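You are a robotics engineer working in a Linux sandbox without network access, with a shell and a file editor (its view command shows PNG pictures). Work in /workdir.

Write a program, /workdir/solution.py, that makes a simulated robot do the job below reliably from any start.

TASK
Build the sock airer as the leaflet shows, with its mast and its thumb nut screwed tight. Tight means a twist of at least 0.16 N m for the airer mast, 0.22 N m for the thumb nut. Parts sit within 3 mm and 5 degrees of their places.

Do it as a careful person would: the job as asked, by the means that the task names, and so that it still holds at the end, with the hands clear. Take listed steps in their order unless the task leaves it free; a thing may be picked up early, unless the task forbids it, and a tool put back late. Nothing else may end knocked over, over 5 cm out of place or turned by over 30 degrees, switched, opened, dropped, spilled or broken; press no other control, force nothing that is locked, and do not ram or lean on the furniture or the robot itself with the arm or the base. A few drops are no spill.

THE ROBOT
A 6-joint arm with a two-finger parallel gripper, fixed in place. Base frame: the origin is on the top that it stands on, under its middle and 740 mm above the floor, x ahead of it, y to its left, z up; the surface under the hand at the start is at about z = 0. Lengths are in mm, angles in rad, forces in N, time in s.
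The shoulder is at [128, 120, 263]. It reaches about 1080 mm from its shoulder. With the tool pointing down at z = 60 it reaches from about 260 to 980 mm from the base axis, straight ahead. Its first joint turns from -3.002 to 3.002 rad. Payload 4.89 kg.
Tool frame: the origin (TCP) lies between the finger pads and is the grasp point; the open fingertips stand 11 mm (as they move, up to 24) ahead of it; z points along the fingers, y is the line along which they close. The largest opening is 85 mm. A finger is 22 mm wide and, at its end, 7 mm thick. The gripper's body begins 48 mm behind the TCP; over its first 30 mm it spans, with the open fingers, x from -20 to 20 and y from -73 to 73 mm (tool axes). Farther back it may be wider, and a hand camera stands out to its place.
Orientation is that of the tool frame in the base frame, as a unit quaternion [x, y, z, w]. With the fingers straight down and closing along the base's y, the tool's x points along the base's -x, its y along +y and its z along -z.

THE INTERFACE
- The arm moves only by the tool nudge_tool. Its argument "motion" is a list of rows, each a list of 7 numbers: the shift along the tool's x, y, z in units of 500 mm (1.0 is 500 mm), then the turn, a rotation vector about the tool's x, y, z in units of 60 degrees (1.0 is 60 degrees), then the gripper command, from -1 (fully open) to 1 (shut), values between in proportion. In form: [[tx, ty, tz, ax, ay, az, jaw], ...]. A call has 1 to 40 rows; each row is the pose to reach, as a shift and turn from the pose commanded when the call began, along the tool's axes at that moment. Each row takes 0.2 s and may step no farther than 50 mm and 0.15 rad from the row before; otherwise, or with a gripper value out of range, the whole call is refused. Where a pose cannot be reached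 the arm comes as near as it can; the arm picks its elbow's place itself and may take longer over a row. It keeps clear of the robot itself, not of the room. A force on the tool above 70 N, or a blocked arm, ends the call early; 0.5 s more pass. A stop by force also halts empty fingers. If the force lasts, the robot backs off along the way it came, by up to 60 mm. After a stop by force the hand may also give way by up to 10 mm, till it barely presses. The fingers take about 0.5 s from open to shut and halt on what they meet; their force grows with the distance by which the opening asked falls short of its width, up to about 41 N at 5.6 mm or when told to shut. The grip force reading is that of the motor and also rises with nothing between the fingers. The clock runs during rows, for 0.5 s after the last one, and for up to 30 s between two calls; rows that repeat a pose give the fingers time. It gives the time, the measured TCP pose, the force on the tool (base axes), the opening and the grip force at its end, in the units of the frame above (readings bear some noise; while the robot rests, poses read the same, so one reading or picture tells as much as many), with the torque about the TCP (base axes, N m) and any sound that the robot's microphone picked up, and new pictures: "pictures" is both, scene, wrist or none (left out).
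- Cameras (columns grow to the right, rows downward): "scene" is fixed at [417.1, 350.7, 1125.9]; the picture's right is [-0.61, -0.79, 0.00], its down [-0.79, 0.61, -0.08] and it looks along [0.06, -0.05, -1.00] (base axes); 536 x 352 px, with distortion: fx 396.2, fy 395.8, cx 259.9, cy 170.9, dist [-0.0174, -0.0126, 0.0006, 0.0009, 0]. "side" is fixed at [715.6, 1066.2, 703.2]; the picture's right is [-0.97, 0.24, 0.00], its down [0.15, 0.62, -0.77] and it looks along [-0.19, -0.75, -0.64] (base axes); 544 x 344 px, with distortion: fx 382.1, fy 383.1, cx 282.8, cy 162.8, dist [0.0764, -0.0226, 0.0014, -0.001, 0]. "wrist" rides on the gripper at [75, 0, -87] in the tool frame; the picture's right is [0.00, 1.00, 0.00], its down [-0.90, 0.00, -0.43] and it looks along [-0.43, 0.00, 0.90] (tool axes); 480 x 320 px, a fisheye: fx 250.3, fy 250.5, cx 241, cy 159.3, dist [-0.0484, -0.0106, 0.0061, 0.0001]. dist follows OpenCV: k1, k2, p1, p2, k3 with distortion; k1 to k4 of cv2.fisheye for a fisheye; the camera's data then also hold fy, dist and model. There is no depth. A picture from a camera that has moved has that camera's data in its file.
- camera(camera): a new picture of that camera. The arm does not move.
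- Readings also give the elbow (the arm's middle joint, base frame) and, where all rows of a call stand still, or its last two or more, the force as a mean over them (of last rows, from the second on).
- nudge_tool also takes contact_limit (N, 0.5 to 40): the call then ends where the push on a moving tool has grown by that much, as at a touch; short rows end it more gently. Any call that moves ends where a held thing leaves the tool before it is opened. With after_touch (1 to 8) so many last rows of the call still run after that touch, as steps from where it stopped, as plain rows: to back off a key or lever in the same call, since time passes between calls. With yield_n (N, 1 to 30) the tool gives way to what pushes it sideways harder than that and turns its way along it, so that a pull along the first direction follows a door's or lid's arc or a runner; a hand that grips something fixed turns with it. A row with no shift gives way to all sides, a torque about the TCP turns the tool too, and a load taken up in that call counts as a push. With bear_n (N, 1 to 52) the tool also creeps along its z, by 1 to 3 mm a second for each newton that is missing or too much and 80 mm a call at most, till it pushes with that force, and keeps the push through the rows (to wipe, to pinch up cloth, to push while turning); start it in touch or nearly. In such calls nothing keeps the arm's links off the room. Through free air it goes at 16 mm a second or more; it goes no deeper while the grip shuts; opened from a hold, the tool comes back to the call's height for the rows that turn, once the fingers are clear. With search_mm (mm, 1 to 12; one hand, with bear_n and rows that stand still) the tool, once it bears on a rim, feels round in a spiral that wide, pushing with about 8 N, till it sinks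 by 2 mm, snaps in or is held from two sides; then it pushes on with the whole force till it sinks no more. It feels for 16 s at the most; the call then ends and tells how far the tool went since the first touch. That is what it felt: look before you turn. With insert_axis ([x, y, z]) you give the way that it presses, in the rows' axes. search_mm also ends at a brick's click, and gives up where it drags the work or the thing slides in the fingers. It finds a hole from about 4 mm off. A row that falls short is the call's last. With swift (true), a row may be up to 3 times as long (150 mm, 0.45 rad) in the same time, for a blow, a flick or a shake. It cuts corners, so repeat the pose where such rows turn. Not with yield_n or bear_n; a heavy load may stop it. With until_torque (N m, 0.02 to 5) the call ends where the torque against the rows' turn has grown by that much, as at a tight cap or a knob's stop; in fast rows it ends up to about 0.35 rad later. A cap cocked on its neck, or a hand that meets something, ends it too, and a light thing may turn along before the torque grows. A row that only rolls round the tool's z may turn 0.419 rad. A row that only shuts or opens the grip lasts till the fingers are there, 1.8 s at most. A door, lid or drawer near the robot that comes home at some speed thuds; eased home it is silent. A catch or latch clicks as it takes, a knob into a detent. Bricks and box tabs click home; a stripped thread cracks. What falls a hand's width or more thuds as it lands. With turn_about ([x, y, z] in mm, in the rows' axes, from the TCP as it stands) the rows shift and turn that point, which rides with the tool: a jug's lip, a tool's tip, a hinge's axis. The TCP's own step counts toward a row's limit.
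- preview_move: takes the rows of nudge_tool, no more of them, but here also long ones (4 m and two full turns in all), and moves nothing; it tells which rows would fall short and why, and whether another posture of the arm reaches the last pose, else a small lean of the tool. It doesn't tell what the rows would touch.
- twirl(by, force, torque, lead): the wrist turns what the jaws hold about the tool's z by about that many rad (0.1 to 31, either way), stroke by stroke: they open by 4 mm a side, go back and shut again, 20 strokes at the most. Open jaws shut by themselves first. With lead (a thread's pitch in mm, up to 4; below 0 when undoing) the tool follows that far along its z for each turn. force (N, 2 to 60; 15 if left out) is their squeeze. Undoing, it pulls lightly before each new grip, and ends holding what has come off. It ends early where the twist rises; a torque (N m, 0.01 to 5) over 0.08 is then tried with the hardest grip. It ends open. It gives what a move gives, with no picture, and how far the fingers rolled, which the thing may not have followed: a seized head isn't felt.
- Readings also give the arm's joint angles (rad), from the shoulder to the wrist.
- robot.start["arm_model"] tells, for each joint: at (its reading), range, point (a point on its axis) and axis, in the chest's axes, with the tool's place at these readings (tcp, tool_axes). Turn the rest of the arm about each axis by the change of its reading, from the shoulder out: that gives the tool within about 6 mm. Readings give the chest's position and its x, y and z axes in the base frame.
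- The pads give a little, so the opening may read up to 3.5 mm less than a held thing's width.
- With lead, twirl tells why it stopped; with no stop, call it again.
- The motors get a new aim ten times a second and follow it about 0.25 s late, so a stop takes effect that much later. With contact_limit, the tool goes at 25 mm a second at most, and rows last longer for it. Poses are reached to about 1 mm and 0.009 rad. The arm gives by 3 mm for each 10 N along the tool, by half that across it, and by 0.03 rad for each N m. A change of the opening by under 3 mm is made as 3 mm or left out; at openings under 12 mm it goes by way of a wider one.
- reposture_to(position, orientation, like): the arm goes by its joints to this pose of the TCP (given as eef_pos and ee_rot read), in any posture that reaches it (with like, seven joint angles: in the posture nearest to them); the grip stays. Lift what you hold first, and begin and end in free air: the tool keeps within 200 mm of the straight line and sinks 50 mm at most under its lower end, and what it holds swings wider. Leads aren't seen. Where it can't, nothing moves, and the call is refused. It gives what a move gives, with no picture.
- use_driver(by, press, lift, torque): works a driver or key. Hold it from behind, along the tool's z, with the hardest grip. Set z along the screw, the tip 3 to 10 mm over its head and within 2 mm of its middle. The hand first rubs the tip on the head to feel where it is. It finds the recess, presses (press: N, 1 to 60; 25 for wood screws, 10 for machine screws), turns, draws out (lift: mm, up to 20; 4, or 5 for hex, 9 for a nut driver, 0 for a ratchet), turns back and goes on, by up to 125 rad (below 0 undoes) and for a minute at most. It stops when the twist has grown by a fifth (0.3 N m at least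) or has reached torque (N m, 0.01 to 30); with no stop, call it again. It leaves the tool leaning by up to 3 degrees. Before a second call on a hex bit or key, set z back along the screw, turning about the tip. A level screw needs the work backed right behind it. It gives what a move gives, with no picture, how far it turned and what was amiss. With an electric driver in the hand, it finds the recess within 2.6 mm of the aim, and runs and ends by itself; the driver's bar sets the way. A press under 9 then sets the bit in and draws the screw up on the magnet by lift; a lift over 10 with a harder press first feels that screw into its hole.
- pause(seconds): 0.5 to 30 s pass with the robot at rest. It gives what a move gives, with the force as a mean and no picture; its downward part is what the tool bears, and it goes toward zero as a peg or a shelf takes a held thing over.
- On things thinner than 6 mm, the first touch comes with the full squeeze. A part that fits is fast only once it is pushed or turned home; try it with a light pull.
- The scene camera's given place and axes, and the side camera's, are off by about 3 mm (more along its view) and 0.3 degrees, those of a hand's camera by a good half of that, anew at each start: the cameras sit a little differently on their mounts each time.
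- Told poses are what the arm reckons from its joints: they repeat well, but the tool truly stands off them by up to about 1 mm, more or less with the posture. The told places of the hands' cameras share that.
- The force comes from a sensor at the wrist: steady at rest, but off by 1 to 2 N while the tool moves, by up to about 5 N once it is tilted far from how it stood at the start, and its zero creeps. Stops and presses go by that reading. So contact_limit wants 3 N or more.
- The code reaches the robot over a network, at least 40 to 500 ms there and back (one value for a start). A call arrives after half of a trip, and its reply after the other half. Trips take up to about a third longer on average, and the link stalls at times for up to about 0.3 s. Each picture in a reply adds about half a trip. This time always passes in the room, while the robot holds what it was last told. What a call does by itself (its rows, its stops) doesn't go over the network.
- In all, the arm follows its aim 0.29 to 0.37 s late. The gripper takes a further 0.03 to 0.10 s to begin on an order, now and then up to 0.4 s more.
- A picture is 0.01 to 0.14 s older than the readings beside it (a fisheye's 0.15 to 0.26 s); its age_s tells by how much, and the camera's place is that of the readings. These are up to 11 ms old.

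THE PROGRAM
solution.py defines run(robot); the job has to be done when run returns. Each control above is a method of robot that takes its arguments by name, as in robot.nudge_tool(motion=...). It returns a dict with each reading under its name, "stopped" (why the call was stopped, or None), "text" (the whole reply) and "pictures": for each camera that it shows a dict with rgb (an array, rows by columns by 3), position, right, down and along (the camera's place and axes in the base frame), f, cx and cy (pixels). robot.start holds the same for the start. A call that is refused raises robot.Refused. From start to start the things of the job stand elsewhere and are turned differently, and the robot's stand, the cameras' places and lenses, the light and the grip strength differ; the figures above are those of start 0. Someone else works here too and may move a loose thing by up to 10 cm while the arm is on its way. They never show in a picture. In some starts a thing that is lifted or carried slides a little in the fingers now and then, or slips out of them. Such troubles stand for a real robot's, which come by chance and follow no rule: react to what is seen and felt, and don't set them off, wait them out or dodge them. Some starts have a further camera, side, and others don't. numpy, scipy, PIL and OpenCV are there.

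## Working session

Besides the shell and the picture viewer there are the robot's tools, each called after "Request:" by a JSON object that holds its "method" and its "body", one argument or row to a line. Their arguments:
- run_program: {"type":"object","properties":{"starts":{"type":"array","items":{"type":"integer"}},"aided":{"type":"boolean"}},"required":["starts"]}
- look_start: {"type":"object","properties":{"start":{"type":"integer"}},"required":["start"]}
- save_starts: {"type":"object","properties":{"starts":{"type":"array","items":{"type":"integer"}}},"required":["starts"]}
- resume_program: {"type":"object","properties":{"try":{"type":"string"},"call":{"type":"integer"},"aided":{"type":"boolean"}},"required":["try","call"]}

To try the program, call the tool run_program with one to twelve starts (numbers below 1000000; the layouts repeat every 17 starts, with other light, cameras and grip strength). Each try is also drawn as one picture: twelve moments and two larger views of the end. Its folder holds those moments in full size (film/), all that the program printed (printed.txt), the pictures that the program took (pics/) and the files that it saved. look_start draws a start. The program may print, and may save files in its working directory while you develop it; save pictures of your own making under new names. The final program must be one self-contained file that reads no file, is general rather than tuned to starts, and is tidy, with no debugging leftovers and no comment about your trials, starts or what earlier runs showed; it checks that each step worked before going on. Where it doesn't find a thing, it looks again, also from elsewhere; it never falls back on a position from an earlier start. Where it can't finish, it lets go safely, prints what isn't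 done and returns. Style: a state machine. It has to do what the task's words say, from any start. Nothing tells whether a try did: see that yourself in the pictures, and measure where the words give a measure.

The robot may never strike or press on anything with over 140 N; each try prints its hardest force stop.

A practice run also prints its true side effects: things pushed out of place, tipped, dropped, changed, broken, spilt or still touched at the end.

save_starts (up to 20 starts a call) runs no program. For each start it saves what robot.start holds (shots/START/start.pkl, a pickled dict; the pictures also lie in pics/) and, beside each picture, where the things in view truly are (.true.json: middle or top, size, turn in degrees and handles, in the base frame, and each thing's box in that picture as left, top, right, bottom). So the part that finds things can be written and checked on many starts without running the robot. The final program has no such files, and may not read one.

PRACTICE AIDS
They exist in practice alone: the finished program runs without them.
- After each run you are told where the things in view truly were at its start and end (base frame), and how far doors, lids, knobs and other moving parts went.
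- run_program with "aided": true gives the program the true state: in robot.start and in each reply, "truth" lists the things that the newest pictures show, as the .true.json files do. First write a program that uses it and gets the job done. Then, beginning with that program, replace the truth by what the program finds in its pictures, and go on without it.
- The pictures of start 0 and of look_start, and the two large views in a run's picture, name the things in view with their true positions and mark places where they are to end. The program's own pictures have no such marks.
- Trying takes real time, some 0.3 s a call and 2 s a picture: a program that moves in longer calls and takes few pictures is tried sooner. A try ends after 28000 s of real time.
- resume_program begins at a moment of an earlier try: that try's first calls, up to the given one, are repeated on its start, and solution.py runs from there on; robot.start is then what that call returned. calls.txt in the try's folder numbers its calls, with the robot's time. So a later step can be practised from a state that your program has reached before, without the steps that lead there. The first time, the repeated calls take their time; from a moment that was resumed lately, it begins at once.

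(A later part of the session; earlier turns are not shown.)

```bash
cd /workdir && cat src/plan.py src/hand.py
```

```text
# ---------------------------------------------------------------- the room, and ways through it

SKY, HOVER, LIFT = 320.0, 80.0, 22.0
LINK_RADIUS, BLOCKED = 55.0, 50.0
YAWS = np.radians(np.arange(0, 360, 15))
SLANTS = [UP] + [UP + slope * heading(yaw) for slope in (0.25, 0.6) for yaw in YAWS[::3]]

TABLE = Solid((-2000, -2000, -50), (2000, 2000, 0), comfort=2)
STAND = [Solid((-120, -210, 0), (150, 120, 100)), drum(25, 0, 900, -85, -170)]
BERTH = [Solid((-14, -21, -25), (12, 21, 17.5), comfort=2), Solid((80, -21, -25), (88, 21, 17.5), comfort=2),
         Solid((-17, -36, -25), (101, 36, -14.5), comfort=4)]
BOARD = [Solid((-100, -35, 0), (100, 35, BOARD_TOP), comfort=2), drum(5, 0, 30, -67), drum(5, 0, 30, 67)]
BACKDROP = [Solid((-2000, 335, 0), (2000, 400, 2000), comfort=20), Solid((385, 175, 0), (2000, 400, 195), comfort=20),
            Solid((-2000, 165, 0), (-385, 400, 195), comfort=20)]


def leaflet_solid(half_width):
    return Solid((-half_width, 0, -100), (half_width, 282, 0), comfort=20, pose=LEAFLET_FACE)


def columns(solids):
    return [np.array(column) for column in zip(*[(s.pose.p, s.pose.R, s.low, s.high, s.radius) for s in solids])]


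def distances(solid_columns, points):
    """How far each point is from each solid; negative inside."""
    p, R, low, high, radius = solid_columns
    local = (points - p[:, None]) @ R
    x, y, z = np.moveaxis(np.maximum(low[:, None] - local, local - high[:, None]), -1, 0)
    flat = np.hypot(np.maximum(x, 0), np.maximum(y, 0)) + np.minimum(np.maximum(x, y), 0) - radius[:, None]
    return np.hypot(np.maximum(flat, 0), np.maximum(z, 0)) + np.minimum(np.maximum(flat, z), 0)


@dataclass(eq=False)
class Part:
    """One part of the kit: where it was last seen, and whether it is built in."""
    kind: Kind
    pose: Pose = None
    fitted: bool = False
    pocket: int = None
    troubles: int = 0

    @property
    def middle(self):
        return self.pose(self.kind.points.mean(0))

    @property
    def solids(self):
        return [solid.placed(self.pose) for solid in self.kind.solids]

    def covers(self, point):
        """Whether a point lies over or under this part."""
        return distances(columns(self.solids), np.array([(point[0], point[1], self.middle[2])])).min() < 6


@dataclass
class Grasp:
    """The tool's pose in a part's frame, the opening to come in with, and how little it is liked."""
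    pose: Pose
    opening: float
    cost: float


class Space:
    """The solids that the robot has to keep clear of, with its fingers at an opening and a load in them."""

    def __init__(self, kinematics, solids, opening, load=np.zeros((0, 3))):
        self.kinematics, self.solids = kinematics, columns(solids)
        self.comfort = np.array([solid.comfort for solid in solids])
        self.balls = np.vstack([hand_balls(round(opening)), np.column_stack([load, np.zeros(len(load))])])

    def cost(self, tool, caution=1.0):
        """Zero for an easy pose well clear of things, BLOCKED or more at a touch, infinite out of reach."""
        q = self.kinematics.solve(tool)
        if q is None or q[0] < -1.86 or q[2] > 2.74:
            return math.inf
        strain = ramp(-q[2], -0.5, -0.25) + ramp(q[2], 2.55, 2.74) + ramp(abs(q[5]), 2.7, 3.0)
        joints = np.array(self.kinematics.chain(q)[1][1:])
        links = np.linspace(joints[:-1], joints[1:], 5)[1:].reshape(-1, 3)
        near = distances(self.solids, tool([(0, 0, -80)]))[:, 0] < 270
        gaps = distances(self.solids, links).min(1) - LINK_RADIUS
        hand = distances([column[near] for column in self.solids], tool(self.balls[:, :3])) - self.balls[:, 3]
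        gaps[near] = np.minimum(gaps[near], hand.min(1))
        return float(strain + np.clip(caution * self.comfort / np.maximum(gaps, 1e-3) - 1, 0, BLOCKED).sum())

    def line_cost(self, start, end, caution=1.0):
        """The worst cost on a straight line, its start left out."""
        count = math.ceil(start.gap(end)[0] / 30 + 1e-6)
        return max(self.cost(start.toward(end, (i + 1) / count), caution) for i in range(count))

    def way_up(self, pose, height):
        """The clearest straight way from a pose up to a height: its cost and its end."""
        if pose.p[2] >= height:
            return 0.0, pose
        best = math.inf, pose
        for rank, way in enumerate(SLANTS):
            if best[0] <= 0.1 * rank:
                break
            end = pose.shifted(way * (height - pose.p[2]))
            best = min(best, (0.1 * rank + self.line_cost(pose, end, 2), end), key=lambda option: option[0])
        return best

    def swing(self, start, end):
        """Poses from one to another as the joints would take them, on an even slope."""
        first, last = self.kinematics.solve(start), self.kinematics.solve(end)
        if first is None or last is None:
            return [start.toward(end, t) for t in np.linspace(0, 1, 9)[1:]]
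        count = math.ceil(max(start.gap(end)[0] / 45, np.abs(last - first).max() / 0.3, 1))
        return [self.kinematics.chain(first + t * (last - first))[0].at_height(start.toward(end, t).p[2])
                for t in np.arange(1, count) / count] + [end]

    def route(self, start, goal):
        """The clearest of the ways that rise, swing across and come down; None if all are blocked."""
        best = math.inf, None
        for rank, height in enumerate((0, 170, 250, SKY)):
            if best[0] <= 0.2 * rank:
                break
            (up, first), (down, last) = self.way_up(start, height), self.way_up(goal, height)
            across = self.swing(first, last)
            over = max(self.cost(pose, 3) for pose in across)
            if max(down, over) < BLOCKED:
                best = min(best, (0.2 * rank + up + over + down, [first, *across, goal]), key=lambda option: option[0])
        return best[1]


def backed(tool, distance):
    return tool.shifted(-distance * tool.R[:, 2])


def leant_grasp(yaw, lean, width, tip, top):
    """A grasp across an upright axis, with the fingers' lowest corner at the height tip."""
    R = pointing_down(yaw, lean)
    end = tip + FINGER_HALF_WIDTH * abs(math.sin(lean))
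    rise = min(top - end, 20) / 2
    return Pose((end + rise) * UP - (finger_reach(width) - rise / math.cos(lean)) * R[:, 2], R)


@lru_cache
def grasps(kind):
    """The ways to take a part, the best liked first."""
    found = []
    if kind is MAST:
        for along, lean, roll, depth, flip, gap in itertools.product(
                (75, 62, 90, 105), (20, 10, 30, 40, 0, -10, -20), (0, -15, 15, -30, 30), (11, 14, 17), (0, 1), (18, 10)):
            R = turn(math.radians(roll) * UP) @ axes(-EX - math.tan(math.radians(lean)) * UP, (2 * flip - 1) * UP)
            cost = abs(along - 75) / 30 + abs(lean - 20) / 25 + abs(roll) / 15 + (depth - 11) / 15 + 2 * flip
            found.append(Grasp(Pose(along * UP - depth * R[:, 2], R), kind.width + gap, cost + 0.8 * (gap < 18)))
    elif kind is ARM:
        for lean in (0, 8, -8, 16, -16, 24):
            pose = leant_grasp(math.pi, math.radians(lean), kind.width, 19.5, kind.height).shifted(21 * EX)
            found.append(Grasp(pose, 26, abs(lean) / 2))
    else:
        leans = (0, 8, -8, 15, -15) if kind is DISC else (0, 10, -10, 20, -20, 30, -30, 40, -40)
        for (rank, tip), lean, yaw, gap in itertools.product(enumerate(kind.tips), leans, YAWS, (20, 10)):
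            pose = leant_grasp(yaw, math.radians(lean), kind.width, tip, kind.height)
            found.append(Grasp(pose, kind.width + gap, abs(lean) / 15 + 0.4 * rank + 0.6 * (gap < 20)))
    return sorted(found, key=lambda grasp: grasp.cost)


class Room:
    """What is known of the table: the kit's parts, and the things that stand round them."""

    def __init__(self, kinematics):
        self.kinematics = kinematics
        self.parts = [Part(kind) for kind in (FOOT, DISH, MAST, CROWN, *[ARM] * POCKETS, DISC, NUT)]
        self.foot, self.crown = self.of_kind(FOOT)[0], self.of_kind(CROWN)[0]
        self.foot.fitted = True
        self.frame, self.backdrop, self.fixtures, self.board = None, [], [], []

    def furnish(self, views):
        """Lays out the table from the racked arms, whose tangs point to its front, and from some views of it."""
        arms = self.of_kind(ARM)
        middle = np.mean([arm.middle for arm in arms], 0) * (1, 1, 0)
        for arm in arms:
            arm.pose = arm.pose if arm.pose.R[:, 0] @ (middle - self.kinematics.origin) > 0 else end_for_end(arm.pose)
        self.frame = Pose(middle, axes(UP, -sum(arm.pose.R[:, 1] for arm in arms)))
        self.backdrop = [solid.placed(self.frame) for solid in BACKDROP]
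        self.fixtures = [solid.placed(arm.pose) for arm in arms for solid in BERTH]
        boards = [(score, pose) for view in views for score, pose in spot_board(view, self.frame.R)
                  if self.frame.inv()(pose.p)[1] < -90]
        if boards:
            self.board = [solid.placed(max(boards, key=lambda spot: spot[0])[1]) for solid in BOARD]
            self.fixtures += self.board
        leaflets = [(score, pose, view) for view in views for score, pose in spot_leaflet(view, self.frame.R)
                    if score > 0.75 and np.linalg.norm(self.frame.inv()(pose.p) - 100 * EY) < 150]
        if leaflets:
            _, pose, view = max(leaflets, key=lambda spot: spot[0])
            pose = fit_shape(view, LEAFLET, pose, (20, 10, 0, 0, 0, 0.08), NEAR).pose
            self.backdrop.append(leaflet_solid(215).placed(pose))
        else:
            self.backdrop.append(leaflet_solid(280).placed(self.frame @ Pose(80 * EY)))

    def rested(self, part):
        """The pose of a part that was spotted on the table, raised onto the board if it lies there."""
        on_board = self.board and distances(columns(self.board), part.middle[None] * (1, 1, 0) + UP).min() < 0
        return part.pose.shifted(BOARD_TOP * UP) if on_board else part.pose

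    def of_kind(self, kind):
        return [part for part in self.parts if part.kind is kind]

    def others(self, part):
        return [other for other in self.parts if other is not part and other.pose is not None]

    def build_in(self, part, pose):
        part.pose, part.fitted = pose, True
        if part.kind is ARM:
            part.pocket = min(range(POCKETS), key=lambda index: self.pocket(index).gap(pose)[0])

    def move_airer(self, place):
        shift = (place - self.foot.pose.p) * (1, 1, 0)
        for part in self.parts:
            if part.fitted:
                part.pose = part.pose.shifted(shift)

    def move_crown(self, pose):
        self.crown.pose = pose
        for arm in self.of_kind(ARM):
            if arm.fitted:
                arm.pose = self.pocket(arm.pocket)

    def pocket(self, index):
        """An arm's pose in one of the crown's pockets."""
        return self.crown.pose @ Pose(R=turn(pocket_angle(index) * UP)) @ Pose((POCKET_RADIUS, 0, CROWN.height - TANG))

    def open_pockets(self):
        return sorted(set(range(POCKETS)) - {arm.pocket for arm in self.of_kind(ARM) if arm.fitted})

    def pocket_seats(self):
        """The open pockets with their costs: one that balances the crown comes first, then one near the wrist's stop."""
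        free, blind = self.open_pockets(), self.kinematics.swivel(self.crown.pose.p) + math.pi
        return [(2 * ((index + POCKETS // 2) % POCKETS in free)
                 + abs(wrap(bearing(self.pocket(index).R[:, 0]) - blind)) / 2, self.pocket(index)) for index in free]

    def resting_places(self, part):
        """Poses for a part on the clearest stretch of the table that is within easy reach, each with a cost."""
        x, y = np.meshgrid(np.arange(-260, 261, 20), np.arange(-340, -99, 20))
        places = self.frame(np.column_stack([x.ravel(), y.ravel(), np.full(x.size, 10)]))
        solids = STAND + self.backdrop + self.fixtures + [drum(150, 0, 300).placed(self.foot.pose)]
        clear = distances(columns(solids + [s for other in self.others(part) for s in other.solids]), places).min(0)
        reach = np.linalg.norm((places - self.kinematics.origin)[:, :2], axis=1)
        place = places[np.argmax(np.minimum(clear, 150) - np.maximum(abs(reach - 540) - 130, 0))] * (1, 1, 0)
        if part.kind is not MAST:
            return [(0, Pose(place, turn(yaw * UP))) for yaw in YAWS]
        ways = [heading(bearing(place - self.kinematics.origin) + side * math.pi / 2) for side in (-1, 1)]
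        return [(0, lying_mast(place - 80 * way, way)) for way in ways]

    def cost_under_arms(self, part):
        """What it would cost to take a part once all arms are in."""
        wheel = [solid.placed(self.pocket(index)) for index in range(POCKETS) for solid in ARM.solids]
        room = copy.copy(self)
        room.fixtures = self.fixtures + wheel
        return room.best_grasp(part, self.resting_places(part), Pose(R=pointing_down(0)))[0]

    def space(self, opening, spare=None, load=None):
        """The space for the hand, but for the spare part; load is that part's pose in the hand, if it is held."""
        solids = [TABLE, *STAND, *self.backdrop, *self.fixtures] + [solid for part in self.others(spare) for solid in part.solids]
        return Space(self.kinematics, solids, opening, *([load(spare.kind.points)] if load else []))

    def best_seat(self, part, grasp, seats):
        """The cost and the pose of the seat, out of several, that a grasp reaches best."""
        space, best = self.space(grasp.opening, part), (math.inf, None)
        for cost, seat in sorted(seats, key=lambda option: option[0]):
            tool = seat @ grasp.pose
            for pose, caution in ((tool, 0.2), (backed(tool, 40), 1), (tool.shifted(HOVER * UP), 2)):
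                cost += space.cost(pose, caution) if cost < best[0] else 0
            best = min(best, (cost, seat), key=lambda option: option[0])
        return best

    def best_grasp(self, part, seats, near, shunned=()):
        """The grasp that takes a part most easily and can bring it to one of its seats, with its cost.

        Of equal grasps it takes the one nearest to the axes `near`, and it avoids those like the shunned ones.
        """
        shut, spaces, best = self.space(part.kind.width, part), {}, (BLOCKED, None)
        for grasp in grasps(part.kind):
            if grasp.cost >= best[0]:
                break
            if grasp.opening not in spaces:
                spaces[grasp.opening] = self.space(grasp.opening, part)
            tool, space = part.pose @ grasp.pose, spaces[grasp.opening]
            costs = [lambda: 0.1 * tool.gap(near)[1] + 3 * sum(grasp.pose.gap(old.pose)[1] < 0.3 for old in shunned),
                     lambda: space.cost(tool) + shut.cost(tool),
                     lambda: shut.cost(tool.shifted(LIFT * UP)) + space.line_cost(tool, backed(tool, HOVER)),
                     lambda: space.way_up(backed(tool, HOVER), 280)[0],
                     lambda: self.best_seat(part, grasp, seats)[0]]
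            total = grasp.cost
            for cost in costs:
                total += cost() if total < best[0] else 0
            best = min(best, (total, grasp), key=lambda option: option[0])
        return best


# ---------------------------------------------------------------- the robot

ROW_SHIFT, ROW_TURN, CALL_ROWS, CALL_TURN = 45.0, 0.13, 40, 2.5


class Trouble(Exception):
    """A step did not go as it should."""


class Slipped(Trouble):
    """The load has left the fingers."""


class Hand:
    """The arm with its fingers, and the cameras."""

    def __init__(self, robot):
        self.robot, self.kinematics = robot, Kinematics(robot.start)
        self.opening, self.least_width = FULL_OPENING, 0.0
        self.read(robot.start)
        self.told_mount = self.mount = self.pose.inv() @ told_camera(robot.start["pictures"]["wrist"])
        self.random = np.random.default_rng(0)

    @property
    def holding(self):
        return self.least_width > 0

    def read(self, reply):
        self.pose = Pose(reply["eef_pos"], Rotation.from_quat(reply["ee_rot"]).as_matrix())
        self.joints = np.array(reply["joint angles"])[ARM_JOINTS]
        self.width, self.stopped = reply["gripper_width"], reply["stopped"] or ""
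        if self.width < self.least_width:
            self.least_width = 0.0
            raise Slipped("it slipped out of the fingers")
        return reply

    def nudge(self, poses, **options):
        jaw = 1 - 2 * self.opening / FULL_OPENING
        steps = [self.pose.inv() @ pose for pose in poses]
        rows = [[*step.p / 500, *rotvec(step.R) / (math.pi / 3), jaw] for step in steps]
        self.read(self.robot.nudge_tool(motion=np.array(rows).tolist(), **options))

    def run_through(self, path, shift, **options):
        """Goes through poses in rows of a given length. Tells whether it was stopped on the way."""
        poses = [self.pose]
        for goal in path:
            last = poses[-1]
            distance, angle = last.gap(goal)
            count = max(1, math.ceil(distance / shift), math.ceil(angle / ROW_TURN))
            poses += [last.toward(goal, (i + 1) / count) for i in range(count)]
        poses = poses[1:] + [poses[-1]]
        while poses:
            batch = list(itertools.takewhile(lambda pose: self.pose.gap(pose)[1] < CALL_TURN, poses[:CALL_ROWS]))
            self.nudge(batch, **options)
            if self.stopped:
                return True
            distance, angle = self.pose.gap(batch[-1])
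            if distance > 4 or angle > 0.018:
                raise Trouble("the arm fell short")
            poses = poses[len(batch):]
        return False

    def move(self, *path):
        if self.run_through(path, ROW_SHIFT):
            raise Trouble(self.stopped)

    def touch(self, goal, force=5.0):
        """Creeps toward a pose. Tells whether it met something."""
        return self.run_through([goal], 6, contact_limit=force)

    def settle(self, goal, point, tolerance):
        """Brings a point that rides with the tool over its goal; small tilts free joints that stick."""
        for attempt in range(10):
            miss = self.pose(point) - goal(point)
            if math.hypot(*miss[:2]) < tolerance and abs(miss[2]) < 1 and self.pose.gap(goal)[1] < 0.015:
                return
            tilt = self.random.uniform(-0.005, 0.005, 3) * (attempt > 0)
            self.move(goal @ Pose(point, turn(tilt)) @ Pose(-point))

    def search(self, down, force, width):
        """Feels round for the hole, then pushes home."""
        self.nudge([self.pose] * 3, bear_n=force, search_mm=width, insert_axis=(self.pose.R.T @ down).tolist())

    def shut_on(self, width):
        """Grips with full force. Tells whether the fingers hold something of that width."""
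        self.opening = 0.0
        self.nudge([self.pose] * 2)
        if width - 4 < self.width < width + 2:
            self.least_width = self.width - 3
        return self.holding

    def open_to(self, opening):
        self.opening, self.least_width = opening, 0.0
        self.nudge([self.pose] * 2)

    def twirl(self, angle, torque):
        """Screws on what stands between the fingers. Gives how far they rolled, and whether it became tight."""
        reply = self.read(self.robot.twirl(by=angle, force=15, torque=torque, lead=math.copysign(PITCH, angle)))
        self.opening = self.width
        return float(reply["fingers rolled"]), "rose to the torque" in self.stopped

    def wrist_view(self):
        picture = self.robot.camera(camera="wrist")["pictures"]["wrist"]
        tool = Pose(self.pose.p, told_camera(picture).R @ self.told_mount.R.T)
        view = View(picture, tool @ self.mount, tool)
        view.hide_hand(self.width)
        return view

    def scene_view(self):
        view = View(self.robot.camera(camera="scene")["pictures"]["scene"])
        cube = np.array(list(itertools.product((-1, 1), repeat=3)))
        joints = [self.kinematics.origin * (1, 1, 0), *self.kinematics.chain(self.joints)[1], self.pose.p]
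        for first, second in zip(joints, joints[1:]):
            view.hide(np.vstack([first + LINK_RADIUS * cube, second + LINK_RADIUS * cube]))
        view.hide(self.pose(hand_balls(FULL_OPENING)[:, :3]), 8)
        return view
```

```bash
cd /workdir && cat src/vision.py src/parts.py
```

```text
# ---------------------------------------------------------------- the hand's form

FINGER_REACH = ([0, 18, 26, 34, 41, 50, 58, 70, 85], [24, 24, 23.7, 23, 22.3, 21, 19.4, 16.3, 10.7])
FINGER_HALF_WIDTH = 11
FULL_OPENING = 85


def finger_reach(opening):
    """How far the fingertips stand ahead of the TCP."""
    return float(np.interp(opening, *FINGER_REACH))


def finger_blocks(opening):
    """The fingers as convex blocks, each a list of corners in the tool frame."""
    tip, half = finger_reach(opening), opening / 2
    knuckle = (half + 25.5, tip - 51)
    outlines = [
        (FINGER_HALF_WIDTH, [(half, tip), (half + 7.5, tip), (half + 7.5, tip - 38), (half, tip - 38)]),
        (13.5, [(half + 7, tip - 15), (half + 14, tip - 19), (half + 32, tip - 50), (half + 26, tip - 58),
                (half + 2, tip - 45)]),
        (13.5, [(knuckle[0] + 6, knuckle[1]), (knuckle[0] - 6, knuckle[1]), (56, -88), (68, -88), (63, -58)]),
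        (19.5, [(half + 13, tip - 39), (half + 1, tip - 39), (6, -78), (22, -78), knuckle]),
    ]
    return [np.array([(x, side * y, z) for y, z in outline for x in (-depth, depth)])
            for side in (-1, 1) for depth, outline in outlines]


def thinned(points, cell):
    """One of the points for each cell of a grid, the earliest first."""
    return points[np.sort(np.unique(np.round(points / cell), axis=0, return_index=True)[1])]


@lru_cache
def hand_balls(opening):
    """The hand with its camera as balls in the tool frame: rows of x, y, z and radius."""
    points = np.array([a + t * (b - a) for t in (0, 1, 0.5, 0.25, 0.75) for block in finger_blocks(opening)
                       for a, b in itertools.combinations(block, 2)])
    points = np.vstack([thinned(points[points[:, 2] > 0], 4), thinned(points[points[:, 2] <= 0], 12)])
    body = [(0, 0, z, 44) for z in range(-105, -230, -30)]
    camera = [(x, 0, z, 24) for x in (-36, 50, 78) for z in (-96, -116)]
    return np.vstack([np.column_stack([points, np.zeros(len(points))]), body, camera])


# ---------------------------------------------------------------- pictures

def ramp(value, low, high):
    return np.clip((value - low) / (high - low), 0, 1).astype(np.float32)


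class View:
    """A picture, the pose of the camera that took it, and a mask of the pixels that show the room."""

    def __init__(self, picture, camera=None, tool=None):
        self.lens, self.tool = picture, tool
        self.camera = camera or told_camera(picture)
        self.rgb = np.asarray(picture["rgb"], np.float32)
        self.usable = np.zeros(self.rgb.shape[:2], np.float32)
        self.usable[3:-3, 3:-3] = 1
        if picture["model"] == "fisheye":
            rows, cols = np.indices(self.usable.shape)
            self.usable[np.hypot(cols - picture["cx"], rows - picture["cy"]) > 0.97 * picture["f"]] = 0

    def hide(self, points, margin=4):
        """Masks the pixels that a convex body covers."""
        hull = cv2.convexHull(self.project(points).clip(-5000, 5000).round().astype(np.int32))
        cv2.fillConvexPoly(self.usable, hull, 0)
        cv2.polylines(self.usable, [hull], True, 0, 2 * margin)

    def without(self, bodies):
        """The same view with some convex bodies masked."""
        view = copy.copy(self)
        view.usable, view.colours = self.usable.copy(), self.colours
        for points in bodies:
            view.hide(points, 2)
        return view

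    def hide_hand(self, opening):
        self.usable[int(self.project(self.tool((30, 0, -62)))[1]) - 4:] = 0
        for block in finger_blocks(opening):
            self.hide(self.tool(block))

    def project(self, points, camera=None):
        camera, lens, k = camera or self.camera, self.lens, self.lens["dist"]
        x, y, z = np.moveaxis((points - camera.p) @ camera.R, -1, 0)
        if lens["model"] == "fisheye":
            r = np.hypot(x, y) + 1e-9
            t = np.arctan2(r, z)
            t2 = np.minimum(t * t, 2.0)
            scale = t * (1 + t2 * (k[0] + t2 * (k[1] + t2 * (k[2] + t2 * k[3])))) / r
            u, v = x * scale, y * scale
        else:
            x, y = x / np.maximum(z, 1), y / np.maximum(z, 1)
            r2 = np.minimum(x * x + y * y, 1.5)
            scale = 1 + r2 * (k[0] + r2 * (k[1] + r2 * k[4]))
            u = x * scale + 2 * k[2] * x * y + k[3] * (r2 + 2 * x * x)
            v = y * scale + k[2] * (r2 + 2 * y * y) + 2 * k[3] * x * y
        return np.stack([lens["cx"] + lens["f"] * u, lens["cy"] + lens["fy"] * v], -1)

    @staticmethod
    def sample(image, uv):
        """The image's values at pixel positions of any shape; zero outside it."""
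        grid = np.clip(uv, -9, 9999).reshape(len(uv), -1, 2).astype(np.float32)
        values = cv2.remap(image, grid, None, cv2.INTER_LINEAR)
        return values.reshape(uv.shape[:-1] + image.shape[2:])

    def share(self, colour, points):
        """How much of a colour shows at a set of points (the last axis but one); hidden points count half."""
        uv = self.project(points)
        seen = self.sample(self.usable, uv)
        return (self.sample(self.colours[colour], uv) * seen).sum(-1) / (0.5 + 0.5 * seen).sum(-1)

    @cached_property
    def colours(self):
        """How well each pixel matches each named colour, from 0 to 1."""
        r, g, b = np.moveaxis(cv2.GaussianBlur(self.rgb, (0, 0), 0.7) + 6, -1, 0)
        teal, warm = (g - r) / (g + r), (g - b) / (g + b)
        blue = ramp(-warm, 0.06, 0.13) * ramp((b - r) / (b + r), 0.05, 0.18)
        table = ramp(teal, 0.045, 0.105) * (1 - blue)
        level = g / (np.median(g[table > 0.9]) if (table > 0.9).any() else 120.0)
        plain = (1 - table) * (1 - blue) * ramp(teal, -0.2, -0.12)
        neutral = plain * ramp(-warm, -0.12, -0.07)
        black = np.maximum(ramp(-level, -0.75, -0.5) * plain, ramp(-level, -0.42, -0.3) * (1 - blue))
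        wood = ramp(warm, 0.06, 0.11) * ramp(-warm, -0.4, -0.27) * ramp(-teal, -0.01, 0.02) * ramp(level, 0.5, 0.8)
        return {
            "blue": blue,
            "red": ramp(-teal, 0.12, 0.24),
            "yellow": ramp(warm, 0.27, 0.40) * ramp(teal, -0.2, -0.13),
            "white": neutral * ramp(level, 0.9, 1.15),
            "grey": np.maximum(neutral * ramp(-level, -1.45, -1.2), black),
            "metal": neutral,
            "black": black,
            "wood": wood,
            "table": table * (1 - black),
            "ground": np.maximum(table * (1 - black), wood),
        }


def told_camera(picture):
    return Pose(picture["position"], np.column_stack([picture[key] for key in ("right", "down", "along")]))


# ---------------------------------------------------------------- shapes and their fit to pictures

OUTLINE, CREASE, HOLE = range(3)


class Shape:
    """A thing's edges in its own frame. Each is a point, a tangent and the normals of its two faces."""

    def __init__(self, rounding=0.0):
        self.rounding = rounding
        self.edges, self.kinds, self.colours, self.drums = np.zeros((0, 4, 3)), [], [], []

    def prism(self, corners, low, high, colour, kind=OUTLINE, pitch=2.0, frame=Pose()):
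        """Adds a prism over an anticlockwise outline; of a hole, only the upper rim."""
        corners = np.array([(x, y, 0.0) for x, y in corners])
        sides = np.roll(corners, -1, 0) - corners
        normals = np.array([np.cross(unit(side), UP) for side in sides])
        rows = []
        for i, (corner, side, normal) in enumerate(zip(corners, sides, normals)):
            count = max(1, int(np.linalg.norm(side) / pitch))
            margin = 0.5 if count == 1 else 1.5 / np.linalg.norm(side)
            for t in np.linspace(margin, 1 - margin, count):
                point = corner + t * side
                rows.append((point + high * UP, unit(side), UP, -normal if kind == HOLE else normal, kind))
                if kind != HOLE:
                    rows.append((point + low * UP, unit(side), -UP, normal, OUTLINE))
            if kind != HOLE:
                rows += [(corner + z * UP, UP, normals[i - 1], normal, OUTLINE)
                         for z in np.arange(low + 1.5, high - 1, pitch)]
        edges = np.array([row[:4] for row in rows]) @ frame.R.T
        edges[:, 0] += frame.p
        self.edges = np.vstack([self.edges, edges])
        self.kinds += [row[4] for row in rows]
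        self.colours += [colour] * len(rows)
        return self

    def cylinder(self, diameter, low, high, colour, kind=OUTLINE):
        count = int(np.clip(diameter * 1.5, 24, 110))
        radius = diameter / 2 * (1 + 2.5 / count ** 2)
        if kind != HOLE:
            self.drums.append((diameter / 2, low, high))
        return self.prism([radius * heading(2 * math.pi * i / count)[:2] for i in range(count)], low, high, colour, kind)

    def seen_from(self, eye, inner):
        """Points, tangents, outward directions and colours of the edges that show from the eye."""
        (point, tangent, first, second), kind = np.moveaxis(self.edges, 1, 0), np.array(self.kinds)
        sight = eye - point
        sight /= np.linalg.norm(sight, axis=1)[:, None]
        front, other = (sight * first).sum(1) > 0, (sight * second).sum(1) > 0
        outline = (front != other) & (kind != HOLE)
        if len(self.drums) > 1:
            index = np.flatnonzero(outline)
            steps = np.r_[-np.arange(1, 60, 1.5), np.arange(1, 60, 1.5)]
            line = point[index, None] + steps[:, None] * sight[index, None]
            radius, z = np.hypot(line[..., 0], line[..., 1]), line[..., 2]
            for drum, low, high in self.drums:
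                outline[index[((radius < drum - 0.3) & (z > low + 0.2) & (z < high - 0.2)).any(1)]] = False
        across = np.cross(tangent, sight)
        across *= (np.sign((across * (first + second)).sum(1)) / (np.linalg.norm(across, axis=1) + 1e-9))[:, None]
        square = outline & ((first * second).sum(1) < 0.5)
        point = point + self.rounding * square[:, None] * (across - first - second)
        keep = outline | (inner & front & ((kind == HOLE) | (other & (kind == CREASE))))
        outward = np.where(outline[:, None], first + second, second)
        return point[keep], tangent[keep], outward[keep], np.array(self.colours)[keep]


def match_edges(view, shape, pose, reach, fine):
    """Pairs a shape's edges with the picture's: by colour from afar, by contrast when fine.

    Gives the shape's points, the pixels found for them, the normals there, and how many were sought.
    """
    point, tangent, outward, colour = shape.seen_from(pose.inv()(view.camera.p), fine)
    uv = view.project(pose(point))
    along = view.project(pose(point + 0.3 * tangent)) - uv
    along /= np.linalg.norm(along, axis=1)[:, None] + 1e-9
    normal = np.column_stack([along[:, 1], -along[:, 0]])
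    normal *= np.sign(((view.project(pose(point + 0.3 * outward)) - uv) * normal).sum(1) + 1e-12)[:, None]
    shown = view.sample(view.usable, uv) > 0.99 if len(uv) else np.zeros(0, bool)
    point, uv, along, normal, colour = (a[shown] for a in (point, uv, along, normal, colour))
    if not len(point):
        return point, uv, normal, 0
    offsets = np.arange(-reach - 3, reach + 3.01, 0.5)
    line = uv[:, None] + offsets[:, None] * normal[:, None]
    match = np.zeros(line.shape[:2], np.float32)
    for name in set(colour):
        match[colour == name] = view.sample(view.colours[name], line[colour == name])
    inside, outside = match[:, :-8], match[:, 8:]
    if fine:
        profile = sum(view.sample(view.rgb, line + shift * along[:, None]) for shift in (-0.8, 0, 0.8)) / 3
        strength = np.linalg.norm(profile[:, 5:-3] - profile[:, 3:-5], axis=2)
        strength /= 8 + 0.2 * profile.mean((1, 2))[:, None]
        score = strength * (0.15 + inside) * (1.2 - 0.6 * outside)
    else:
        strength = score = (inside - outside + match[:, 2:-6] - match[:, 6:-2]) / 3
    offsets = offsets[4:-4]
    score = score * (view.sample(view.usable, line[:, 4:-4]) > 0.5) * np.exp(-0.35 * (offsets / reach) ** 2)
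    peaks = (strength[:, 1:-1] >= strength[:, :-2]) & (strength[:, 1:-1] >= strength[:, 2:])
    best = 1 + np.argmax(score[:, 1:-1] * peaks, 1)
    index = np.arange(len(best))
    before, peak, after = (strength[index, best + i] for i in (-1, 0, 1))
    offset = offsets[best] + np.clip(0.25 * (after - before) / (2 * peak - before - after + 1e-6), -0.5, 0.5)
    good = peaks[index, best - 1] & (score[index, best] > 0.17)
    return point[good], (uv + offset[:, None] * normal)[good], normal[good], len(point)


@dataclass
class Fit:
    """A fitted pose, with the share and the number of edge points that the pictures bear out."""
    pose: Pose
    share: float
    count: int

    def good(self, share=0.5, count=18):
        return self.share >= share and self.count >= count


FINE = [(3, True), (2, True), (1.5, True), (1.5, True)]
NEAR = [(9, False), (5, False)] + FINE
WIDE = [(16, False)] + NEAR


def descend(views, shape, poses, unknowns, stages, doubt=0.5):
    """Moves a shape till its edges lie on those in some views. Gives the unknowns and the fit.

    poses(x) gives the shape's pose for each view, from unknowns x that are each about 1 at the most.
    The greater the doubt in the edges, the nearer x stays to zero. Blur may widen the whole outline
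    by a fraction of a pixel, which is fitted too.
    """
    def misses(x):
        return np.concatenate([((view.project(pose(point)) - uv) * normal).sum(1) + 0.3 * x[-1]
                               for view, pose, (point, uv, normal, _) in zip(views, poses(x[:-1]), pairs)])

    x = np.zeros(unknowns + 1)
    for reach, fine in stages:
        pairs = [match_edges(view, shape, pose, reach, fine) for view, pose in zip(views, poses(x[:-1]))]
        if min(len(pair[0]) for pair in pairs) < 8:
            return x[:-1], Fit(poses(x[:-1])[0], 0.0, 0)
        for _ in range(4):
            miss = misses(x)
            slope = np.array([(misses(x + 1e-3 * e) - miss) / 1e-3 for e in np.eye(len(x))])
            weighted = slope / (1 + (miss / (0.3 * reach)) ** 2) / (doubt * reach) ** 2
            x = x - np.linalg.solve(weighted @ slope.T + np.eye(len(x)), weighted @ miss + x)
    count = int((np.abs(misses(x)) < 0.9).sum())
    return x[:-1], Fit(poses(x[:-1])[0], count / sum(pair[3] for pair in pairs), count)


def fit_shape(view, shape, pose, slack, stages=WIDE, about=None):
    """Measures a shape near a pose.

    slack is how far it may be off, in mm along and rad round the axes of the frame `about`
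    (the base's axes at the shape's origin if left out); a zero holds that freedom fixed.
    """
    about = about or Pose(pose.p)
    steps, local = np.diag(slack)[np.flatnonzero(slack)], about.inv() @ pose

    def moved(x):
        step = x @ steps
        return [about @ Pose(step[:3], turn(step[3:])) @ local]

    fit = descend([view], shape, moved, len(steps), stages)[1]
    if fit.share < 0.85 and stages is not FINE:
        fine = descend([view], shape, moved, len(steps), FINE)[1]
        return fine if fine.count > 1.1 * fit.count else fit
    return fit


def best_fit(fits):
    return max(fits, key=lambda fit: fit.share * fit.count)


def fit_mount(views, shape, pose):
    """The correction of the hand camera's pose that makes several views of one level thing agree, and its fit."""
    def correction(x):
        return Pose(x[:3] * (2.5, 2.5, 3), turn(0.004 * x[3:6]))

    def placed(x):
        return pose.shifted(10 * (x[6] * EX + x[7] * EY))

    def seen(x):
        return [view.camera @ (view.camera @ correction(x)).inv() @ placed(x) for view in views]

    x, fit = descend(views, shape, seen, 8, WIDE + FINE, 1.5)
    return correction(x), replace(fit, pose=placed(x))


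# ---------------------------------------------------------------- the kit

@dataclass
class Solid:
    """A box in a frame, widened by a radius round its z, and the room that the robot likes to leave it."""
    low: tuple
    high: tuple
    radius: float = 0.0
    comfort: float = 10.0
    pose: Pose = Pose()

    def placed(self, pose):
        return replace(self, pose=pose @ self.pose)


def drum(radius, low, high, x=0.0, y=0.0):
    return Solid((x, y, low), (x, y, high), radius)


def rectangle(x0, x1, width, angle=0.0):
    corners = ((x0, -width / 2), (x1, -width / 2), (x1, width / 2), (x0, width / 2))
    return [(turn(angle * UP) @ (x, y, 0))[:2] for x, y in corners]


class Kind:
    """A part of the kit. Its origin is the middle of the face that it is fitted by, its z the way up then."""

    def __init__(self, name, shape, width=0.0, tips=(), solids=None):
        self.name, self.shape, self.colour = name, shape, shape.colours[0]
        self.width, self.tips = width, tips
        self.solids = solids or [drum(*size) for size in shape.drums]
        self.points = thinned(shape.edges[:, 0], 7)
        self.radius = np.hypot(*shape.edges[:, 0, :2].T).max()
        self.height = shape.edges[:, 0, 2].max()


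POCKETS, POCKET_RADIUS, TANG = 6, 19.0, 18.0


def pocket_angle(index):
    return 2 * math.pi * index / POCKETS


@lru_cache
def crown_shape(open_pockets=tuple(range(POCKETS))):
    shape = Shape().cylinder(58, 0, 24, "red", CREASE).cylinder(10.8, 0, 24, "red", HOLE)
    for index in open_pockets:
        shape.prism(rectangle(POCKET_RADIUS - 6.5, POCKET_RADIUS + 6.5, 9, pocket_angle(index)), 0, 24, "red", HOLE)
    return shape


def arm_shape(tang=((-6, 0), (6, 0), (6, TANG)), end=111.5):
    """An arm, or what shows of it, from the outline of its tang and the end of its bar, which runs along x."""
    outline = [*tang, (end, TANG), (end, 31.5), (-6, 31.5)]
    return Shape(1.5).prism(outline, -4, 4, "blue", pitch=1.0, frame=Pose(R=turn(math.pi / 2 * EX)))


FOOT = Kind("foot", Shape().cylinder(151, 0, 11.5, "grey", CREASE), solids=[drum(76, 0, 14), drum(16, 0, 50)])
DISH = Kind("dish", Shape().cylinder(132.5, 0, 12, "white").cylinder(122.3, 0, 12, "white", HOLE)
            .cylinder(33.4, 0, 21.5, "white", HOLE), 41, (6, 9), [drum(66, 0, 12), drum(21, 0, 22)])
MAST = Kind("mast", Shape().cylinder(40, 0, 6, "black").cylinder(27.5, 6, 40, "black").cylinder(18, 40, 130, "metal")
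            .cylinder(26, 130, 135, "metal").cylinder(10, 135, 179, "metal").cylinder(8, 179, 193, "metal"), 18)
CROWN = Kind("crown", crown_shape(), 58, (4, 10, 13))
ARM = Kind("arm", arm_shape(), 8, solids=[Solid((-6, -4, -9), (112, 4, 32))])
BAR, TANG_END = arm_shape([(-7.5, TANG - 1.5), (20, TANG)]), arm_shape(end=25)
DISC = Kind("disc", Shape().cylinder(54, 0, 8, "yellow", CREASE).cylinder(11.2, 0, 8, "yellow", HOLE), 54, (2, 3.5))
NUT = Kind("nut", Shape().cylinder(34, 0, 20.6, "black"), 34, (4, 7, 10), [drum(17, 0, 25)])
ARM.points = np.vstack([ARM.points, [(x, 0, -9) for x in (40, 70, 100)]])

SEAT = {DISH: 14.0, MAST: 36.0, CROWN: 171.0, ARM: 177.0, DISC: 209.0, NUT: 217.5}
STUD_TOP, MAST_TOP, PITCH = 50.0, 230.0, 1.5
RACK_SEAT, BOARD_TOP = 22.5, 8.0
LEAFLET_FACE = Pose((0, 0, 0), turn(math.radians(70) * EX))
LEAFLET = Shape().prism([(-210, 0), (210, 0), (210, 282), (-210, 282)], -1, 0, "white", pitch=8, frame=LEAFLET_FACE)


# ---------------------------------------------------------------- finding things in a picture

class Ground:
    """A picture redrawn on a level plane, in squares along the axes of a frame on that plane."""

    def __init__(self, view, height, R=np.eye(3)):
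        camera = view.camera
        reach = min(900.0, 1.7 * camera.p[2])
        middle = camera.p + camera.R[:, 2] * min(camera.p[2], reach / 2)
        self.view, self.step = view, reach / 260
        self.frame = Pose((middle[0], middle[1], height), R)
        x, y = np.meshgrid(*[np.arange(-260, 261) * self.step] * 2)
        self.points = self.frame(np.stack([x, y, 0 * x], -1))
        self.uv = view.project(self.points)
        self.seen = view.sample(view.usable, self.uv)

    def colour(self, name):
        return self.view.sample(self.view.colours[name], self.uv) * self.seen

    def share(self, name, size, inside):
        """How much of a colour lies in a patch round each square; hidden squares count half."""
        count = math.ceil(size / self.step)
        patch = inside(*np.meshgrid(*[np.arange(-count, count + 1) * self.step] * 2)).astype(np.float32)
        return cv2.filter2D(self.colour(name), -1, patch) / cv2.filter2D(0.5 + 0.5 * self.seen, -1, patch)

    def ring(self, name, inner, outer):
        return self.share(name, outer, lambda x, y: (np.hypot(x, y) >= inner) & (np.hypot(x, y) <= outer))

    def peaks(self, score, least, apart):
        tops = (score == ndimage.maximum_filter(score, int(apart / self.step) | 1)) & (score > least)
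        return sorted(zip(score[tops], self.points[tops]), key=lambda peak: -peak[0])[:8]


def spot_round(view, kind):
    """Places where a round part may lie, as scores and poses."""
    ground, r = Ground(view, kind.height / 2), kind.radius
    hollow = 0.4 * r if kind in (DISH, FOOT, DISC) else 0
    body, beyond = ground.ring(kind.colour, hollow, 0.8 * r), ground.ring(kind.colour, r + 6, r + 16)
    score = body * (1 - beyond) * ramp(ground.ring("ground", r + 6, r + 16), 0.1, 0.8)
    return [(score, Pose(p).at_height(0)) for score, p in ground.peaks(score, 0.25, r)]


def lying_mast(socket, way):
    """The mast's pose when it lies on its flange and its collar."""
    return Pose(socket, axes(way - 0.053 * UP, UP)).at_height(20)


def spot_mast(view):
    """Places where the mast may lie: a black socket with a bright tube running from it."""
    ground, spots = Ground(view, 17), []
    ways = np.array([heading(angle) for angle in np.radians(np.arange(0, 360, 2))])
    sideways = np.cross(UP, ways)[:, None]
    for black, p in ground.peaks(ground.ring("black", 0, 13) * (1 - ground.ring("black", 30, 40)), 0.4, 30):
        tube = p + ways[:, None] * np.arange(28, 150, 4)[:, None]
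        flanks = np.concatenate([tube + 24 * sideways, tube - 24 * sideways], 1)
        score = black * view.share("metal", tube) * (1 - view.share("metal", flanks))
        way = ways[np.argmax(ndimage.gaussian_filter1d(score, 1, mode="wrap"))]
        spots.append((score.max(), lying_mast(p - 20 * way, way)))
    return [spot for spot in spots if spot[0] > 0.25]


def spot_arms(view, height):
    """Places where a blue bar may lie at a height. Which end bears the tang is left open."""
    ground, spots = Ground(view, height), []
    labels, count = ndimage.label(ground.colour("blue") > 0.4)
    for index in np.flatnonzero(np.bincount(labels.ravel())[1:] * ground.step ** 2 > 350) + 1:
        points = ground.points[labels == index]
        way = np.linalg.svd(points - points.mean(0), full_matrices=False)[2][0]
        along, length = points @ way, np.ptp(points @ way)
        middle = points.mean(0) + way * ((along.max() + along.min()) / 2 - along.mean())
        if 90 < length < 150 and len(points) * ground.step ** 2 < 22 * length:
            spots.append((1 - abs(length - 118) / 60, Pose(middle - 53 * way - 27 * UP, axes(UP, way))))
    return spots


def spot_racked(view, _kind):
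    return spot_arms(view, RACK_SEAT + 27)


def end_for_end(pose):
    """An arm's pose with its tang at the bar's other end."""
    return pose @ Pose((106, 0, 0), turn(math.pi * UP))


def spot_board(view, R):
    """Places where the flat wooden board may lie, square to the given axes."""
    ground = Ground(view, 8, R)
    body = ground.share("wood", 100, lambda x, y: (abs(x) < 98) & (abs(y) < 33))
    border = ground.share("table", 115, lambda x, y: (abs(y) < 50) & ((abs(x) > 103) | (abs(y) > 38)))
    return [(score, Pose(p, R).at_height(0)) for score, p in ground.peaks(body * border, 0.3, 100)]


def spot_leaflet(view, R):
    """Places where the leaflet's front edge may stand, square to the given axes."""
    ground = Ground(view, 0, R)
    body = ground.share("white", 210, lambda x, y: (abs(x) < 205) & (y > 4) & (y < 20))
    front = ground.share("table", 210, lambda x, y: (abs(x) < 205) & (y < -4) & (y > -20))
    ends = ground.share("white", 250, lambda x, y: (abs(x) > 215) & (y > -5) & (y < 15))
    return [(score, Pose(p, R)) for score, p in ground.peaks(body * front * (1 - ends), 0.25, 150)]


def spot(view, kind):
    spots = spot_mast(view) if kind is MAST else spot_arms(view, 10) if kind is ARM else spot_round(view, kind)
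    return sorted(spots, key=lambda found: -found[0])


def fit_loose(view, kind, guess):
    """Measures a part that lies about, near a guessed pose."""
    middle = guess @ Pose(kind.points.mean(0))
    if kind is MAST:
        fit = fit_shape(view, kind.shape, guess, (5, 20, 20, 0.15, 0.08, 0), about=middle)
        return replace(fit, pose=Pose(fit.pose.p, axes(fit.pose.R[:, 2], UP)))
    if kind is ARM:
        return fit_shape(view, BAR, guess, (8, 8, 0, 0, 0, 0.05), about=middle)
    fit = fit_shape(view, kind.shape, guess, (20, 20, 5, 0.06, 0.06, 0), about=middle)
    for level in (0, BOARD_TOP):
        if abs(fit.pose.p[2] - level) < 4 and fit.pose.R[2, 2] > math.cos(0.08):
            flat = Pose(fit.pose.p, axes(UP, fit.pose.R[:, 0])).at_height(level)
            fit = fit_shape(view, kind.shape, flat, (3, 3, 0.5, 0, 0, 0), NEAR)
            break
    if kind is CROWN:
        turned = [fit.pose @ Pose(R=turn(yaw * UP)) for yaw in np.radians(np.arange(-24, 30, 12))]
        return best_fit([fit_shape(view, kind.shape, pose, (1, 1, 0, 0, 0, 0.2), FINE, pose) for pose in turned])
    return fit


def fit_held(view, kind, guess):
    """Measures a part in the fingers, where it may have slid, or swung round the line that they close along."""
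    up = guess.R[:, 2] if kind is not MAST else np.cross(guess.R[:, 2], view.tool.R[:, 1])
    about = Pose(view.tool((0, 0, 15)), axes(up, np.cross(view.tool.R[:, 1], up)))
    yaw = 0.05 if kind is CROWN else 0.004
    slid = fit_shape(view, kind.shape, guess, (3, 0.5, 3, 0.004, 0.04, yaw), NEAR, about)
    distance, angle = slid.pose.gap(guess)
    moved = distance > 3 or angle > 0.06
    if kind is ARM:
        return fit_shape(view, TANG_END, slid.pose if moved else guess, (2, 1, 0, 0, 0, 0), [(6, True)] + FINE, about)
    firm = fit_shape(view, kind.shape, guess, (1, 0.5, 0.3, 0.004, 0.004, yaw), FINE, about)
    return slid if moved or slid.count > 1.1 * firm.count else firm


def fit_seated(view, kind, guess, play=3.0):
    """Measures a part on the airer, where it may stand off its axis by some play."""
    shape, about = (BAR, guess @ Pose(TANG * UP)) if kind is ARM else (kind.shape, guess)
    tilt = {ARM: 0.06, CROWN: 0.03}.get(kind, 0.005 * play)
    return fit_shape(view, shape, guess, (play, play, 4, tilt, tilt, 0.1 * (kind in (CROWN, ARM))), NEAR, about)
```

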